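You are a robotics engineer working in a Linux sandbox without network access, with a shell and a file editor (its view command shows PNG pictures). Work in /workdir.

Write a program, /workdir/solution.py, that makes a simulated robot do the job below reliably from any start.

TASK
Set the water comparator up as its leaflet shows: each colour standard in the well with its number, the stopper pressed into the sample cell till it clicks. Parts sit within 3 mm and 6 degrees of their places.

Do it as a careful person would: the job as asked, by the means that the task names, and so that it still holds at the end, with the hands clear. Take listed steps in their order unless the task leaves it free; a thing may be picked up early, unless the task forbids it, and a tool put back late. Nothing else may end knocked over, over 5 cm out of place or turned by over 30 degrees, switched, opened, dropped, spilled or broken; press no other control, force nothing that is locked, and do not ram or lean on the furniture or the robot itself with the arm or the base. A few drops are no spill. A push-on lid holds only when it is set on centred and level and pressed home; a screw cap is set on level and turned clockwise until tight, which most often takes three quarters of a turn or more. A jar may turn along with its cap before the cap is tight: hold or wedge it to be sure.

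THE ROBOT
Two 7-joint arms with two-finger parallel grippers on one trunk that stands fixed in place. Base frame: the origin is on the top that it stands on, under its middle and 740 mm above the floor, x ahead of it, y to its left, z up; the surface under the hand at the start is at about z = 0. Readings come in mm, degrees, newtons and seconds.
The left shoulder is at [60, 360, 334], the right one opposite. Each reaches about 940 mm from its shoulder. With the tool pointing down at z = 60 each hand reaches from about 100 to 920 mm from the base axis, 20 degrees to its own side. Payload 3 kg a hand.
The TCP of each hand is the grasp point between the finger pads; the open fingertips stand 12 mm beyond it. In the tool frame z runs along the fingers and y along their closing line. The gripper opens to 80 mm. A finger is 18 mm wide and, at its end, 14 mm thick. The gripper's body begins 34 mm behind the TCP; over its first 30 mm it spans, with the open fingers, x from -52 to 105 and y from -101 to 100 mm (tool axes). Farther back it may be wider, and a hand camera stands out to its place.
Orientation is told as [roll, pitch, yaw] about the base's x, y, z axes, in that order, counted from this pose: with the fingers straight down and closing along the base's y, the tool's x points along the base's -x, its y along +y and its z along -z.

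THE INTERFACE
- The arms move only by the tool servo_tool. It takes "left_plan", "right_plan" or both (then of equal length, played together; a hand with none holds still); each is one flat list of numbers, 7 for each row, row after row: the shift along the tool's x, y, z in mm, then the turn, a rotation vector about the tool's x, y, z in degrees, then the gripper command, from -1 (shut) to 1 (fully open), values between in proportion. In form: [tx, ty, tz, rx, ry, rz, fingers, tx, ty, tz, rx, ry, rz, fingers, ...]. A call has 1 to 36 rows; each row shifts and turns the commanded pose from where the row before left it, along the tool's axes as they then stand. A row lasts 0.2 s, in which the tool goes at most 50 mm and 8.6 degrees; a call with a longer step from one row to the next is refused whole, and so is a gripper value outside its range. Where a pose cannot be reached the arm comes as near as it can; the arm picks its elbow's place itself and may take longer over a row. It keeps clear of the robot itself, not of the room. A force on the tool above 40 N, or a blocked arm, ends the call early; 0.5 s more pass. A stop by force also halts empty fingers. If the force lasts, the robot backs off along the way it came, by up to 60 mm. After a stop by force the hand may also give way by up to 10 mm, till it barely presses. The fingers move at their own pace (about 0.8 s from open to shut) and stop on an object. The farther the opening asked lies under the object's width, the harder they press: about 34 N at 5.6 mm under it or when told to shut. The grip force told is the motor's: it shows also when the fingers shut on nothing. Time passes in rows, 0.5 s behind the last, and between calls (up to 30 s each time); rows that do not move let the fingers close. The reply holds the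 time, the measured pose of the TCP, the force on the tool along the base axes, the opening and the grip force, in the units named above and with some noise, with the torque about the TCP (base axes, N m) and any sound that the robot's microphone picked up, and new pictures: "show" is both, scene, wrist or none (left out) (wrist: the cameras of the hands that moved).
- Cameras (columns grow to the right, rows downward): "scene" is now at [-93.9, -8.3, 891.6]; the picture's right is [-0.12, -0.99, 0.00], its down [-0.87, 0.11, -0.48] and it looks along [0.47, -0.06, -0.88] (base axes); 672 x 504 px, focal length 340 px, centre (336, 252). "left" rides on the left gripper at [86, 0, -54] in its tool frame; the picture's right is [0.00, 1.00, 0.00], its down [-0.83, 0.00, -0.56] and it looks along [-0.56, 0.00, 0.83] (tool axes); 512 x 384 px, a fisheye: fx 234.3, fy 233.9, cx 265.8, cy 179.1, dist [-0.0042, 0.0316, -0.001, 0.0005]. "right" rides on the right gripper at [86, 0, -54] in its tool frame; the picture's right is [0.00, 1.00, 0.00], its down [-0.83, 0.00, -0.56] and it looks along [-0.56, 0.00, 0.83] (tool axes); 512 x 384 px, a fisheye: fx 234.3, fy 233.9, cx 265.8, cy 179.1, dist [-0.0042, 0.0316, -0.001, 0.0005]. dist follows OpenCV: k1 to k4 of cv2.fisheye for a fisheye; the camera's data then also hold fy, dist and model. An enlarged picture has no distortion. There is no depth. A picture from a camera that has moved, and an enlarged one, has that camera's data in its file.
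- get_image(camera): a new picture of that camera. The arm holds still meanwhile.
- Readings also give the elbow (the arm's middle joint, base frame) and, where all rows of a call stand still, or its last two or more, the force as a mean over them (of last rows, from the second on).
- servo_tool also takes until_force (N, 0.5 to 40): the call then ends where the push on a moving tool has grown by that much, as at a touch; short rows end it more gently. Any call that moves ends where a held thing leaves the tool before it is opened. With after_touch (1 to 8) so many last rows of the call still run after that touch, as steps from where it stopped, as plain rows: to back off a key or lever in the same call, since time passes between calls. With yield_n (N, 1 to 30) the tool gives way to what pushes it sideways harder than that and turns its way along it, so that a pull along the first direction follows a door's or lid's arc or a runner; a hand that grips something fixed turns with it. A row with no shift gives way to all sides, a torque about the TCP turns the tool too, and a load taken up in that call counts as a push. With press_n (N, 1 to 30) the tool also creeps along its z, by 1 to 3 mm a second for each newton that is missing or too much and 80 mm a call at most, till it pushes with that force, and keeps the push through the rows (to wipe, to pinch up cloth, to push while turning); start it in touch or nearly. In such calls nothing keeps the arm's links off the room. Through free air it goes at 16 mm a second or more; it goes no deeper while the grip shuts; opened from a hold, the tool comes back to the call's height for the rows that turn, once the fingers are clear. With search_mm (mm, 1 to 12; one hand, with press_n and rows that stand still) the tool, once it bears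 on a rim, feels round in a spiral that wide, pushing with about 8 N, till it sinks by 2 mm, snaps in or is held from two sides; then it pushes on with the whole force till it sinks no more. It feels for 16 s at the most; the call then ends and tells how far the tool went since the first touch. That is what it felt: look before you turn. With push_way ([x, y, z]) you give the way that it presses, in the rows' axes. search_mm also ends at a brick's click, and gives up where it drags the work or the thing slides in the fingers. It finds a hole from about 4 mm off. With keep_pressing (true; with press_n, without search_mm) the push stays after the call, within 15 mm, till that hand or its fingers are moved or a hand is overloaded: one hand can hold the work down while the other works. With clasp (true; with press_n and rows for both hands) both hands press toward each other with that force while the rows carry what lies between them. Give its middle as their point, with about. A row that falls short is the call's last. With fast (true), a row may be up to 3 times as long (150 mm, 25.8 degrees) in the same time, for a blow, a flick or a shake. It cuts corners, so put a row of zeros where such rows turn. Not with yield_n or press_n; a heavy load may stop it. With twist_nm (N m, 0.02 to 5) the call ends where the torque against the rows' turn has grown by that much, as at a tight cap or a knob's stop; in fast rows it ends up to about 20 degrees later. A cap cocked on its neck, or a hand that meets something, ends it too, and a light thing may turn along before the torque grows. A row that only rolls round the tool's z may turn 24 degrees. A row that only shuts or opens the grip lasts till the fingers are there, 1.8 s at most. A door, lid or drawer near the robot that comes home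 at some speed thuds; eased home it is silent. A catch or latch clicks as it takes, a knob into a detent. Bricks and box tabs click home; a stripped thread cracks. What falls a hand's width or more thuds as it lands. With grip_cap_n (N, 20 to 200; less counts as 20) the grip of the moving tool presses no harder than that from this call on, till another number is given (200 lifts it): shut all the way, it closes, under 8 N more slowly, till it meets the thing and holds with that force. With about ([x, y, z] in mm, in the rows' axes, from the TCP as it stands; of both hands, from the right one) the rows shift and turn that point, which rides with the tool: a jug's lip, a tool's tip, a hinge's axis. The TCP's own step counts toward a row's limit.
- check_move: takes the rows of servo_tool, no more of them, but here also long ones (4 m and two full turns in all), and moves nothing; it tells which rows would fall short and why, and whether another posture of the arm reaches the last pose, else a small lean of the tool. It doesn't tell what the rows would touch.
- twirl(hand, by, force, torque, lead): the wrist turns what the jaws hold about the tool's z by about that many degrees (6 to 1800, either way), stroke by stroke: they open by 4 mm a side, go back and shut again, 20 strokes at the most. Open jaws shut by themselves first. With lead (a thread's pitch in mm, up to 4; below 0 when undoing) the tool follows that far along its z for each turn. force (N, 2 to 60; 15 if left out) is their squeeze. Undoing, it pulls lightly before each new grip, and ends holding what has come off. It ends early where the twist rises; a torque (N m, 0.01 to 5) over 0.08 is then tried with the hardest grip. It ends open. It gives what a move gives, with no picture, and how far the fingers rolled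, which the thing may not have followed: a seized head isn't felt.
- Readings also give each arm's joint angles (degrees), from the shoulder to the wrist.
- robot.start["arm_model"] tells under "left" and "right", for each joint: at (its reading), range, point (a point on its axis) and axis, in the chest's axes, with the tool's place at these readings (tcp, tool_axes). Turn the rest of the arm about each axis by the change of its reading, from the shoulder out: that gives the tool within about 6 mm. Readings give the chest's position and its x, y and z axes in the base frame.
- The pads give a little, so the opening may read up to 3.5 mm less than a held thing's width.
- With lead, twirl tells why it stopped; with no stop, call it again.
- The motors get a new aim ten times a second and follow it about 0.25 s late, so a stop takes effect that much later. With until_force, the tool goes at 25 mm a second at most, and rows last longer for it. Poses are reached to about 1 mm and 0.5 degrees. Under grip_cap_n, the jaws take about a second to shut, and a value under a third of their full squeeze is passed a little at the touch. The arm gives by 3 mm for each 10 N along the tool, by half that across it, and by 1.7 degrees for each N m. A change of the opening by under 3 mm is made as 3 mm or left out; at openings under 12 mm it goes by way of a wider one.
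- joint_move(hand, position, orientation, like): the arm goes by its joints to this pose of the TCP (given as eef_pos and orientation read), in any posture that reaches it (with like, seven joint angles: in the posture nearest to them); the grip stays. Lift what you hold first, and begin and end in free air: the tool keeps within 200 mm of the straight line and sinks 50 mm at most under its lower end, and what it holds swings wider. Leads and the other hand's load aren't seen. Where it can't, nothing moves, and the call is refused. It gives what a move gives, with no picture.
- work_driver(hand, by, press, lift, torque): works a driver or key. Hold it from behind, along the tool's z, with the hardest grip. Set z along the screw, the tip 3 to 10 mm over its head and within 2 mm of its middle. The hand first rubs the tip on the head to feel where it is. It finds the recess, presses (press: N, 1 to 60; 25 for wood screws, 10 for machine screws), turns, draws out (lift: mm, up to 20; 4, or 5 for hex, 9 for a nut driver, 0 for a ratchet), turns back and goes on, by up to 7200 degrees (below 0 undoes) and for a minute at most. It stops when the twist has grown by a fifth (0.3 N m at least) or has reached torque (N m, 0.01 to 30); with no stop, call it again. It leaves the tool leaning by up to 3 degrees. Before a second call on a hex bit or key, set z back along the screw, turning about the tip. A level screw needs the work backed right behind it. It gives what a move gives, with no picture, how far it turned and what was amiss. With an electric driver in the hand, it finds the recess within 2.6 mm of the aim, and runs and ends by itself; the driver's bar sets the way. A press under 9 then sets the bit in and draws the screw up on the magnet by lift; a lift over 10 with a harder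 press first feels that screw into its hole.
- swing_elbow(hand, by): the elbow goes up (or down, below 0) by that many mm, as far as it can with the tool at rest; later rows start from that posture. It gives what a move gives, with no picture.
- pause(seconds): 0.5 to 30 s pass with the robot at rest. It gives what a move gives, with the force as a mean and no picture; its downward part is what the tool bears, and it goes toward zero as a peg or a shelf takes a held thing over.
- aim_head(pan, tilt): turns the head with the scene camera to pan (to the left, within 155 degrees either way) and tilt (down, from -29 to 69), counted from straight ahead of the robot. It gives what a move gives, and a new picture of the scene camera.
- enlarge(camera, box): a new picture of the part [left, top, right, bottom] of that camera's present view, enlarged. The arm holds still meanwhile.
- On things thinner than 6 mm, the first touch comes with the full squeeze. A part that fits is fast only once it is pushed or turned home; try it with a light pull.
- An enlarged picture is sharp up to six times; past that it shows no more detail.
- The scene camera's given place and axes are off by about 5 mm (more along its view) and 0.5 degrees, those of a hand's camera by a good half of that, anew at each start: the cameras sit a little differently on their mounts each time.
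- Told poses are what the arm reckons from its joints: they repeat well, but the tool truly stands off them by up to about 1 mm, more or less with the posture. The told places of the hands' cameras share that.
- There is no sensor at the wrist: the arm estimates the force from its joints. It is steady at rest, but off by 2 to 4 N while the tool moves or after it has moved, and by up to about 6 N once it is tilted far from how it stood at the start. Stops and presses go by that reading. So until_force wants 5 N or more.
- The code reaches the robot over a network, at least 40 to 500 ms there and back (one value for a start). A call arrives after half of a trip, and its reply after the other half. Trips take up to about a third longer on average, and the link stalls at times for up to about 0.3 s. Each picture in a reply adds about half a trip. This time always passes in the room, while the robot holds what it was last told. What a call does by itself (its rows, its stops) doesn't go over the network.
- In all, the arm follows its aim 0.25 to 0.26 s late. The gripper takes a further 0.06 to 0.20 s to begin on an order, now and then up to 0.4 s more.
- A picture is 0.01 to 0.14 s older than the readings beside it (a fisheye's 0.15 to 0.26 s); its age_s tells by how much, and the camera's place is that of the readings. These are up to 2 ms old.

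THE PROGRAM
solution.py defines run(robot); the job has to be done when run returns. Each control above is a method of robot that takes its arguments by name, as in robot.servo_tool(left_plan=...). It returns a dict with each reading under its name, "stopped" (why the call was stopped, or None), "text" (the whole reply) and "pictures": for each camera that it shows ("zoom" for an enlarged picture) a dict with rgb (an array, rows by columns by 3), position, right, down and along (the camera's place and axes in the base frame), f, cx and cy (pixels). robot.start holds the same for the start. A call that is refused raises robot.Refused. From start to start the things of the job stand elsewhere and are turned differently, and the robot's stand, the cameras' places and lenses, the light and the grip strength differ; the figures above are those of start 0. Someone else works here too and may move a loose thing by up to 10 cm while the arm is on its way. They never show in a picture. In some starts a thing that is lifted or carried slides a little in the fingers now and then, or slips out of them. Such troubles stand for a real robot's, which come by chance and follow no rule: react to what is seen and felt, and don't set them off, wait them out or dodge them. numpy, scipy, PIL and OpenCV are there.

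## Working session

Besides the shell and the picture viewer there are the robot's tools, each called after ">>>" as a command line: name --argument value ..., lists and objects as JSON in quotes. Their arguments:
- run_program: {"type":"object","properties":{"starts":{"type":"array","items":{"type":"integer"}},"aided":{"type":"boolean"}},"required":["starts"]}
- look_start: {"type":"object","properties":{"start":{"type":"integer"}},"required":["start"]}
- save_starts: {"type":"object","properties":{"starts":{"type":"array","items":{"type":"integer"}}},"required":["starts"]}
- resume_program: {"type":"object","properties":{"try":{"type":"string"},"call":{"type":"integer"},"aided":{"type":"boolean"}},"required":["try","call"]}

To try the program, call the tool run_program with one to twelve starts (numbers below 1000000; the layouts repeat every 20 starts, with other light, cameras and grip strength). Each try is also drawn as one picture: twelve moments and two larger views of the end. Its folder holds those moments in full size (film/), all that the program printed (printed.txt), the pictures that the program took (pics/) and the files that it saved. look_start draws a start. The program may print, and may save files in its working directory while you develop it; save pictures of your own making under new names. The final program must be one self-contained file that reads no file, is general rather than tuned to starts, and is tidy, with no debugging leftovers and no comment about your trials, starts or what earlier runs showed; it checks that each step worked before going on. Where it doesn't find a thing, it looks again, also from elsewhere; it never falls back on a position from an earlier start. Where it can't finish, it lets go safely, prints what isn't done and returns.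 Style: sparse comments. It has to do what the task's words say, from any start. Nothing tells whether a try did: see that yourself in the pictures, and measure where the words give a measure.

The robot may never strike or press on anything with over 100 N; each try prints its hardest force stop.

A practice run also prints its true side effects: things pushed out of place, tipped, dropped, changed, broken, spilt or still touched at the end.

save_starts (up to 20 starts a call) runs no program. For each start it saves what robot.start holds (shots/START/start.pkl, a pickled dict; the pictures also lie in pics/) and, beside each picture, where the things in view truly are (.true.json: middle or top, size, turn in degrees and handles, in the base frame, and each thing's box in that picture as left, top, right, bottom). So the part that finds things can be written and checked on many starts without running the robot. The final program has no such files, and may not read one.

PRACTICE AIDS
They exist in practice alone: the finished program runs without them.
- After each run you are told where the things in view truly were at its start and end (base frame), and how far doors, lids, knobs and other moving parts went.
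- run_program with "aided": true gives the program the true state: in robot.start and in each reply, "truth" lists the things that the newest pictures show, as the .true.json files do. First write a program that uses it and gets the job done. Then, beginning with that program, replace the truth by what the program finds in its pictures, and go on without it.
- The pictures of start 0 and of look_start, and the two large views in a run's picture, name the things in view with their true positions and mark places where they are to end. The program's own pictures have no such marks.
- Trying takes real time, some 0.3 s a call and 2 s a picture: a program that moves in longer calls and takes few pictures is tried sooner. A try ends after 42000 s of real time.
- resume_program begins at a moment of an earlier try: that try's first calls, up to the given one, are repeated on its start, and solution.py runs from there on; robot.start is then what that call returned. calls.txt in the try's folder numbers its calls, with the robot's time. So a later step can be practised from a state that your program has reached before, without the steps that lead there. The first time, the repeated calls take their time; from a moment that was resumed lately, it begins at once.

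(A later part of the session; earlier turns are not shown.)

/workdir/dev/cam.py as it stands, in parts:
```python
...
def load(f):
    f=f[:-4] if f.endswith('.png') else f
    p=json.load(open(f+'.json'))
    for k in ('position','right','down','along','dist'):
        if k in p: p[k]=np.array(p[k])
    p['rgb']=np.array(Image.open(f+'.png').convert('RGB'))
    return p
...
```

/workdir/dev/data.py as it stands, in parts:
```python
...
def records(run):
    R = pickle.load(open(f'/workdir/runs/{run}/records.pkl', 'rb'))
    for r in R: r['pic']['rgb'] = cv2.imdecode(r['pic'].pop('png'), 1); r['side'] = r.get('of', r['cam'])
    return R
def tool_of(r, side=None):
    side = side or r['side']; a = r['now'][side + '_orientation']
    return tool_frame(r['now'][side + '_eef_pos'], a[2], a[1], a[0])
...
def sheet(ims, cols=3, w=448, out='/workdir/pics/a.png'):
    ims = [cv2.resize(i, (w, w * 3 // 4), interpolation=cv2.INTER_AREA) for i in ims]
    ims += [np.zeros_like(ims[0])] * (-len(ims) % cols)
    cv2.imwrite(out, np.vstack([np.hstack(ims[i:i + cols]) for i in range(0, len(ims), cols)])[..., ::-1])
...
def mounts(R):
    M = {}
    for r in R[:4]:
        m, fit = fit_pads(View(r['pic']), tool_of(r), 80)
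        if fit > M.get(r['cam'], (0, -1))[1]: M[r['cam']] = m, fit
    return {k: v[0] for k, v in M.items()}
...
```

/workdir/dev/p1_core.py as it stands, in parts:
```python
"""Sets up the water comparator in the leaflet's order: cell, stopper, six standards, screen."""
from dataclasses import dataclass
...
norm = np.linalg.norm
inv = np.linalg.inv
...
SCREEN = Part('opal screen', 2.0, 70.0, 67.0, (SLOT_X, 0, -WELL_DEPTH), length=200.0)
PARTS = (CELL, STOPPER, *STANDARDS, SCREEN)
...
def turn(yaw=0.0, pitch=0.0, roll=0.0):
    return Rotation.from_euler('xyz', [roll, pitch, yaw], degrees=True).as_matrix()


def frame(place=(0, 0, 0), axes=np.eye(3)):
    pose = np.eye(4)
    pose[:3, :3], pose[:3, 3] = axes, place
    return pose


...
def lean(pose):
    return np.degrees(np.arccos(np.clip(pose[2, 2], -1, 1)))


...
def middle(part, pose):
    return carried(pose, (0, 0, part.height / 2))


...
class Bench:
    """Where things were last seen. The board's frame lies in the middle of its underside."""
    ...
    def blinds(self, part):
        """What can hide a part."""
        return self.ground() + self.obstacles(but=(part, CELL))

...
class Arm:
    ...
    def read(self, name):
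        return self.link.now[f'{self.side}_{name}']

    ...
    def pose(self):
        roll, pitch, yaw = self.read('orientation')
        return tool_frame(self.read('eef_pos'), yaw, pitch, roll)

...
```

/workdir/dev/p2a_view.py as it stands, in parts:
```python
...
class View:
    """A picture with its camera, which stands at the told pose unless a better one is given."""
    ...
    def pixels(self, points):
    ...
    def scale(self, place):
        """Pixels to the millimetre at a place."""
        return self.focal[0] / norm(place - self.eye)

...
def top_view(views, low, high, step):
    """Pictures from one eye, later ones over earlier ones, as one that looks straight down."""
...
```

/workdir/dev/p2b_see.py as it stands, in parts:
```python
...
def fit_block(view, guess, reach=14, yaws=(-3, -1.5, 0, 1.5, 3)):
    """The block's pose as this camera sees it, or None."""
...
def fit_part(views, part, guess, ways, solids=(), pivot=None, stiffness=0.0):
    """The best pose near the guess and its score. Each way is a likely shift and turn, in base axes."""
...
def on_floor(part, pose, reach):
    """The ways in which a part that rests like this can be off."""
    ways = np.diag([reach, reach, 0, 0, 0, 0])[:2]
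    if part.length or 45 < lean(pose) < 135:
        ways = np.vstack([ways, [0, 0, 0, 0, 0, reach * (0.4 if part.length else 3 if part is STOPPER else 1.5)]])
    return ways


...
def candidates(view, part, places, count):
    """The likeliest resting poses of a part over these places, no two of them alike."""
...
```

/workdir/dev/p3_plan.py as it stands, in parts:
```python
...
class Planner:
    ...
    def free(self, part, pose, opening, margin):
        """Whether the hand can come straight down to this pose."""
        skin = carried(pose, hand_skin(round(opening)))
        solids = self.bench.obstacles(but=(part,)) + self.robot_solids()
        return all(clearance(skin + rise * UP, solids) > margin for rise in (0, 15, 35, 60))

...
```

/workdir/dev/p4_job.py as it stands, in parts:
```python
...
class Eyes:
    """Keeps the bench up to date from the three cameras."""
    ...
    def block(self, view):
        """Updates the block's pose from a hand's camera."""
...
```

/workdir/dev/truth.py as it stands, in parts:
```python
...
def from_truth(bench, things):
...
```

View /workdir/pics/a.png

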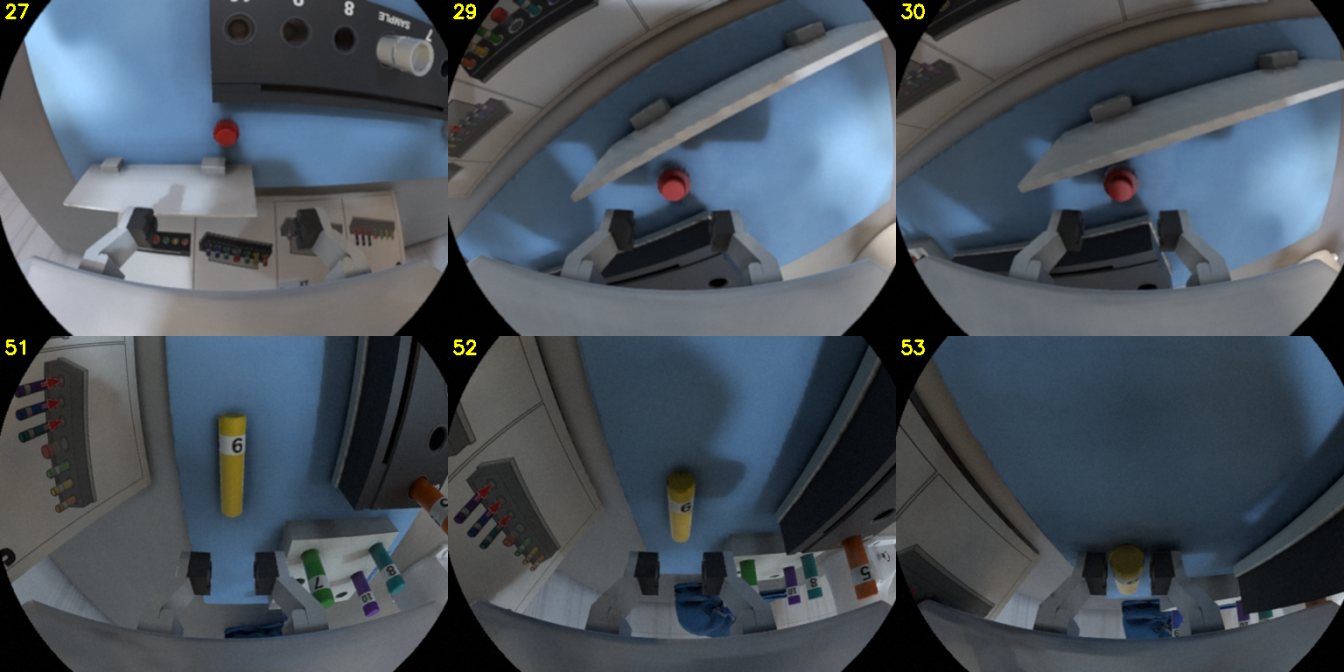

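```bash
cd /workdir; f(){ grep -v '^      #.*\] w [0-9.]* $' runs/019_start$1/log.txt | grep -v 'overview\|take_stock\|\] block \|check_move\|sink\|clear_for\|fit -\|fit 0.[0-4]' | sed 's/ standard//; s/sample //' | tr -s ' ' | cut -c1-150; }; f 64 | grep -A32 '77. best blue n12' | grep -v 'teal\|cell' | head -28; echo; f 71 | grep -A16 LANDED.*cell | head -18; echo; f 62 | grep -A8 'LANDED.*teal' | grep -v cell; f 62 | grep 'best cell' | sed -n '3,12p'; echo; f 70 | grep 'best cell' | sed -n '6,14p'
```

```text
 [77] best blue n12 [352.1 150.8 73. ] lean 0 fit 0.63 err [ 1.1 -0.2 0. ] ax 0 
 [77] choose === blue left [-0. 12.] > [-0. 12.] slack 18.0 to [ 304.8 -128.8 60.7] lean 0 #261 
 [78] best blue n1 [363.8 149.9 49. ] lean 0 fit 0.75 err [ 12.8 -1.1 -24. ] ax 0 
 [78] best blue n10 [363.8 149.9 49. ] lean 0 fit 0.74 err [ 12.8 -1.1 -24. ] ax 0 
 [78] best blue n11 [352. 150.9 73. ] lean 0 fit 0.67 err [ 1. -0.1 0. ] ax 0 
 [79] best blue n1 [371.1 148.8 49. ] lean 0 fit 0.59 err [ 20.1 -2.2 -24. ] ax 0 
 [80] in_hand moved [ 12. -0.2 -12. ] 6.0deg err [ 7.9 -0.6 -9.9] ax 7
 [81] in_hand moved [ 0.2 -0.2 -0.2] 0.0deg err [ 9. -0.2 -9.1] ax 6
 #273 servo_tool 708.7 left [308.7, -128.2, 97.3] F [-1.8, -0.7, 2.1] w 14.0 ['stopped in row 10 (left hand): the force on the tool changed by as much
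 #274 servo_tool 710.6 left [309.2, -128.5, 96.8] F [-0.9, 0.0, 2.1] w 14.0 ['stopped in row 7 (left hand): the force on the tool changed by as much a
 #275 servo_tool 712.5 left [308.7, -127.8, 84.3] F [-1.8, -0.4, 0.7] w 0.0 ['heard: thud', 'stopped in row 8 (left hand): the held thing left the too
 the blue slipped out of the fingers
 #276 servo_tool 714.7 left [308.5, -127.4, 229.9] F [-2.0, 0.7, 0.4] w 0.0 ['heard: crash']
 the blue is nowhere to be seen
 the blue is nowhere to be seen
 [105] choose === purple right [15. 25.] > [15. 25.] slack 18.0 to [ 304.7 -165.9 60.7] lean 0 #421 
 [106] best purple n1 [292.6 196.9 49. ] lean 0 fit 0.72 err [ 0.6 -0.1 0. ] ax 0 
 [106] best purple n9 [292.6 196.9 49. ] lean 0 fit 0.72 err [ 0.6 -0.1 0. ] ax 0 
 [107] best purple n1 [291.6 196.5 49. ] lean 0 fit 0.80 err [-0.4 -0.5 0. ] ax 0 
 the labels on the block are not in sight
 #431 servo_tool 1079.7 right [307.5, -260.1, 81.9] F [-1.6, -0.9, 1.5] w 15.5 ['stopped in row 16 (right hand): the force on the tool changed by as m
the purple is not where it was seen
 [113] best purple n8 [ 307.2 -260.8 49. ] lean 0 fit 0.61 err [ 1.2 -0.8 0. ] ax 0 
 [113] choose === purple left [-0. 0.] > [-0. 0.] slack 18.0 to [ 304.7 -165.9 60.7] lean 0 #446 
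 [114] best purple n1 [ 307.8 -260.6 49. ] lean 0 fit 0.50 err [ 1.8 -0.6 0. ] ax 0 

 LANDED 17 cell [221.0, -65.0, 24.0] 91 -89.0 seen [221.6 -66.3 24. ] lean 90
 [16] choose === cell left [2. 0.] > [-90. 0.] slack 18.0 to [ 247.7 -210.4 27. ] lean 90 #51 (4s)
 [17] best cell n2 [220.6 -65. 24. ] lean 90 fit 0.84 err [-0.4 -0. 0. ] ax 1 
 [17] best cell n11 [220.3 -65. 24. ] lean 90 fit 0.86 err [-0.7 -0. 0. ] ax 179 
 [17] choose === cell left [1. 0.] > [0. 0.] slack 18.0 to [ 247.7 -210.4 27. ] lean 90 #53 (3s)
 [18] best cell n2 [220.8 -65.5 24. ] lean 90 fit 0.80 err [-0.2 -0.5 0. ] ax 179 
 [18] best cell n10 [220.8 -65.6 24. ] lean 90 fit 0.86 err [-0.2 -0.6 0. ] ax 1 
 [18] choose === cell left [0. 0.] > [-90. 0.] slack 18.0 to [ 247.7 -210.4 27. ] lean 90 #55 (4s)
 [19] best cell n2 [220. -65.5 24. ] lean 90 fit 0.85 err [-1. -0.5 0. ] ax 1 
 [19] best cell n11 [220. -65.2 24. ] lean 90 fit 0.87 err [-1. -0.2 0. ] ax 179 
 [19] choose === cell left [-180. 0.] > [-180. 0.] slack 18.0 to [ 247.7 -210.4 27. ] lean 90 #57 (3s)
 [20] best cell n8 [ 147.8 -115.4 12. ] lean 90 fit 0.81 err [-73.2 -50.4 -12. ] ax 7 
 [20] choose === orange right [0. 0.] > [0. 0.] slack 18.0 to [304.5 115.1 60.3] lean 0 #69 
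 [21] best orange n1 [367.5 246.5 49. ] lean 0 fit 1.15 err [ 0.5 -0.5 0. ] ax 0 
 [22] best orange n1 [366. 246.9 49. ] lean 0 fit 1.05 err [-1. -0.1 0. ] ax 0 
 [23] in_hand moved [-0.6 0. 1.9] 0.5deg err [ 0.7 -0.4 -1.3] ax 0
 #78 servo_tool 227.7 right [305.4, 116.0, 118.2] F [-0.9, -0.5, 0.0] w 15.3 ['stopped in row 7 (right hand): the force on the tool changed by as much

 LANDED 61 teal [132.0, 122.0, 8.0] 90 -92.0 seen [130.6 121.6 8. ] lean 90
 [60] choose === teal right [176. -10.] > [ 90. -10.] slack 18.0 to [434.9 118.6 23. ] lean 90 #244 (16s)
 [61] best teal n1 [130.6 122.1 8. ] lean 90 fit 0.76 err [-1.4 0.1 0. ] ax 2 
 [61] best teal n8 [130.6 122.1 8. ] lean 90 fit 0.75 err [-1.4 0.1 0. ] ax 2 
 [62] choose === teal right [176. -10.] > [ 90. -10.] slack 18.0 to [434.9 118.6 23. ] lean 90 #250 (16s)
 [63] best teal n1 [130.4 121.9 8. ] lean 90 fit 0.77 err [-1.6 -0.1 0. ] ax 2 
 [63] best teal n8 [130.4 121.9 8. ] lean 90 fit 0.77 err [-1.6 -0.1 0. ] ax 2 
 [64] choose === teal right [176. -10.] > [ 90. -10.] slack 18.0 to [434.9 118.6 23. ] lean 90 #256 (15s)
 [65] best teal n1 [130.4 122.1 8. ] lean 90 fit 0.71 err [-1.6 0.1 0. ] ax 2 
 [14] best cell n8 [ 371.2 -241.8 43. ] lean 0 fit 0.63 err [ 45.2 -269.8 -21. ] ax 90 
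 [17] best cell n11 [ 126.4 -516.4 12. ] lean 90 fit 0.79 err [-199.6 -544.4 -52. ] ax 47 
 [18] best cell n8 [ 2.9 -434.8 12. ] lean 90 fit 0.58 err [-323.1 -462.8 -52. ] ax 57 
 [22] best cell n8 [ 371. -242.1 43. ] lean 0 fit 0.60 err [ 45. -270.1 -21. ] ax 90 
 [23] best cell n11 [ 123.3 -518.6 12. ] lean 90 fit 0.79 err [-202.7 -546.6 -52. ] ax 47 
 [24] best cell n8 [ 22.6 -416.8 12. ] lean 90 fit 0.57 err [-303.4 -444.8 -52. ] ax 170 
 [28] best cell n8 [ 371.2 -241.6 43. ] lean 0 fit 0.61 err [ 45.2 -269.6 -21. ] ax 90 
 [29] best cell n10 [ 123.2 -521.1 12. ] lean 90 fit 0.81 err [-202.8 -549.1 -52. ] ax 47 
 [30] best cell n8 [ 24.6 -417.8 12. ] lean 90 fit 0.61 err [-301.4 -445.8 -52. ] ax 168 
 [34] best cell n8 [ 371.1 -241.9 43. ] lean 0 fit 0.62 err [ 45.1 -269.9 -21. ] ax 90 

 [18] best cell n8 [ 148.9 -125.8 12. ] lean 90 fit 0.65 err [-49.1 -69.8 -7. ] ax 165 
 [22] best cell n11 [ 366.8 -197.6 43. ] lean 0 fit 0.60 err [ 168.8 -141.6 24. ] ax 104 
 [23] best cell n8 [ 485.9 -405.7 12. ] lean 90 fit 0.59 err [ 287.9 -349.7 -7. ] ax 14 
 [24] best cell n10 [312.4 224.4 64. ] lean 90 fit 0.62 err [114.4 280.4 45. ] ax 147 
 [25] best cell n11 [ 151.3 -130. 12. ] lean 90 fit 0.69 err [-46.7 -74. -7. ] ax 116 
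 [26] best cell n12 [377.9 322.3 48. ] lean 90 fit 0.83 err [179.9 378.3 29. ] ax 129 
 [30] best cell n9 [ 367. -197.7 43. ] lean 0 fit 0.59 err [ 169. -141.7 24. ] ax 104 
 [31] best cell n8 [194.6 -56.6 12. ] lean 90 fit 0.74 err [-3.4 -0.6 -7. ] ax 166 
 [32] best cell n1 [189.3 -59.4 12. ] lean 90 fit 0.60 err [-8.7 -3.4 -7. ] ax 165 
```

```bash
cd /workdir; cat > dev/t26.py <<'E'
exec(open('/workdir/dev/data.py').read())
ims=[]
for s,n in ((62,17),(64,17),(70,17),(71,17)):
    R=records(f'019_start{s}'); c=np.array(R[n-1]['truth']['sample cell']['centre'])
    for i in (n-3,n-2,n-1):
        v=View(R[i]['pic']); u=v.pixels(c); h=int(55*v.scale(c))
        ims.append(cv2.resize(cv2.getRectSubPix(v.rgb,(int(2*h*4/3),2*h),(float(u[0]),float(u[1]))),(400,300),interpolation=cv2.INTER_CUBIC))
sheet([ims[i*3+j] for j in range(3) for i in range(4)],cols=4,w=340)
E
python3 dev/t26.py
```

```text
(no output)
```

View /workdir/pics/a.png

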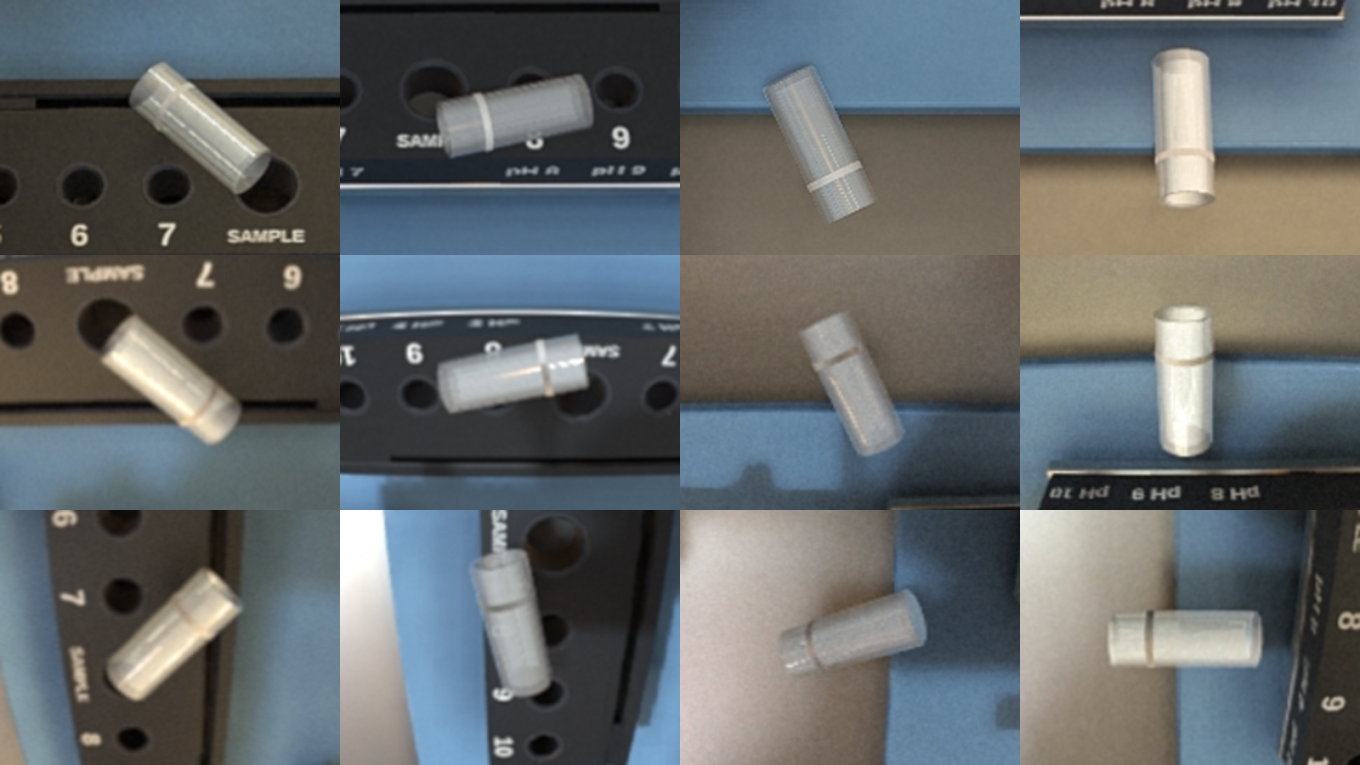

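```bash
cd /workdir
cat > dev/mkcases.py <<'E'
exec(open('/workdir/dev/data.py').read())
import re
cases=[]
for run in sorted(glob.glob('/workdir/runs/01[89]_*')):
    run=run.split('/')[-1]; R=records(run); M=mounts(R); log=open(f'/workdir/runs/{run}/log.txt').read()
    drops=[(int(m[1]),m[2]) for m in re.finditer(r'LANDED (\d+) ([a-z ]+) \[',log)] or [(len(R),'opal screen')]
    for n,name in drops:
        k=max(i for i in range(n) if R[i]['cam']=='scene')
        cases.append(dict(run=run,n=n,name=name,head=[r['pic'] for r in R[k:k+4]],hands=[(r['pic'],tool_of(r)@M[r['cam']]) for r in R[k+4:n]],truth=R[n-1]['truth']))
pickle.dump(cases,open('/tmp/cases.pkl','wb')); print(len(cases))
E
python3 dev/mkcases.py
cat > dev/cases.py <<'E'
exec(open('/workdir/dev/data.py').read())
CASES=pickle.load(open('/tmp/cases.pkl','rb')); BY={p.name:p for p in PARTS}
def case(c, head=True):
    b=Bench(); from_truth(b,c['truth'].values()); part=BY[c['name']]; T=b.parts.pop(part)
    if part is SCREEN and c['run']=='018_start47': T=frame(middle(part,T),turn(-90,8))@frame((0,0,-35))
    top=None
    if head:
        ctr=b.board[:2,3]; top=top_view([View(p) for p in c['head']],ctr-(260,545),ctr+(190,545),0.75)
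        blk=fit_block(top,b.block,30)
        if blk is not None: top.pose=b.block@inv(blk)@top.pose
    return b,part,T,top,[View(p,pose) for p,pose in c['hands']]
def err(part,pose,T):
    a=np.degrees(np.arccos(np.clip(pose[:3,2]@T[:3,2],-1,1)))
    if part.length: a=np.degrees(np.arccos(min(1,abs(pose[:3,1]@T[:3,1]))))
    return f'{norm(middle(part,pose)-middle(part,T)):5.1f}mm {a:3.0f}d'
E
cat > dev/t27.py <<'E'
exec(open('/workdir/dev/cases.py').read())
for c in CASES:
    if c['name'] not in ('sample cell','opal screen'): continue
    b,part,T,top,hands=case(c); E=Eyes(None,b); t0=time.time()
    places=b.places((-250,-520),(140,520),4)
    G=candidates(top,part,places[::3] if part.length else places,30)
    rank=[i for i,g in enumerate(G) if norm(middle(part,g)-middle(part,T))<(30 if part.length else 12)]
    tf=[fit_part([v],part,T,on_floor(part,T,2),b.blinds(part))[1] for v in [top]+hands]
    print(c['run'],c['name'][:4],middle(part,T),f'{lean(T):.0f}','rank',rank[:3],'true fits',np.array(tf),f'{time.time()-t0:.0f}s')
E
python3 dev/t27.py
```

```text
57
018_start40 opal [ 394. -115.   47.] 0 rank [0, 1, 5] true fits [1.17 1.2  1.13 0.99] 8s
018_start41 opal [ 432. -184.   65.] 0 rank [0, 1, 22] true fits [1.26 1.24 1.15 1.13] 7s
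018_start43 opal [ 373. -122.   47.] 0 rank [1, 4] true fits [1.25 0.89 1.14 0.96] 6s
018_start45 opal [393. -75.  14.] 90 rank [0, 4] true fits [1.31 1.3  1.22 1.22] 6s
018_start46 opal [ 277. -105.   80.] 33 rank [] true fits [1.38 1.31 1.31 1.25] 6s
018_start47 opal [345.  37.  73.] 8 rank [0] true fits [0.66 0.84 1.17 1.23] 5s
018_start49 opal [373. -65.  47.] 0 rank [0] true fits [1.29 0.92 1.12 0.9 ] 6s
018_start50 opal [368.  35.  47.] 0 rank [0] true fits [1.21 1.14 1.1  1.08] 7s
018_start54 opal [393.  20.  20.] 80 rank [0, 2, 3] true fits [1.35 0.98 0.94 0.95] 8s
018_start56 opal [314.  -8.  47.] 0 rank [12] true fits [1.2  1.08 1.14 1.05] 7s
018_start57 opal [ 386. -148.   47.] 0 rank [0, 1, 8] true fits [1.29 1.22 1.13 1.07] 6s
018_start59 opal [ 442. -257.   47.] 0 rank [0, 1, 4] true fits [1.21 1.22 1.16 1.07] 6s
019_start60 samp [ 310. -170.   43.] 0 rank [0] true fits [1.08 1.01 1.1 ] 4s
019_start62 samp [326.  28.  64.] 90 rank [1, 26] true fits [0.59 0.62 0.66] 6s
019_start63 samp [ 128. -295.   12.] 90 rank [1] true fits [0.48] 4s
019_start64 samp [286. -83.  64.] 90 rank [2] true fits [0.49 0.57 0.59] 5s
019_start66 samp [ 245. -146.   64.] 90 rank [1] true fits [0.89 1.01 0.87] 6s
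019_start67 samp [ 267. -230.   43.] 0 rank [0] true fits [1.05 0.93 0.94] 5s
019_start68 samp [ 258. -167.   43.] 0 rank [0] true fits [1.02 0.87 0.95] 6s
019_start70 samp [198. -56.  19.] 104 rank [21] true fits [0.42 0.64 0.28] 5s
019_start71 samp [221. -65.  24.] 91 rank [1] true fits [0.85 0.76 1.01] 5s
019_start76 samp [ 214. -193.   43.] 0 rank [0] true fits [1.1  1.03 0.97] 6s
```

```bash
cd /workdir; ls; ls dev; wc -l dev/p*.py
```

```text
dev
pics
runs
shots
solution.py
start0
aided.py
build.sh
cam.py
cases.py
data.py
drop.py
e1.py
e2.py
e3.py
ed.py
lib0.py
mkcases.py
mont.py
old_p1.py
old_p3.py
p1_core.py
p2a_view.py
p2b_see.py
p3_plan.py
p4_job.py
show.py
spy.py
sum.sh
t1.py
t10.py
t11.py
t12.py
t13.py
t14.py
t15.py
t16.py
t17.py
t18.py
t19.py
t2.py
t20.py
t21.py
t22.py
t23.py
t24.py
t25.py
t26.py
t27.py
t3.py
t4.py
t5.py
t6.py
t7.py
t8.py
t9.py
test_plan.py
truth.py
x.py
x_bound.py
x_drop1.py
x_drop2.py
x_keep.py
  466 dev/p1_core.py
  149 dev/p2a_view.py
  290 dev/p2b_see.py
  203 dev/p3_plan.py
  465 dev/p4_job.py
 1573 total
```

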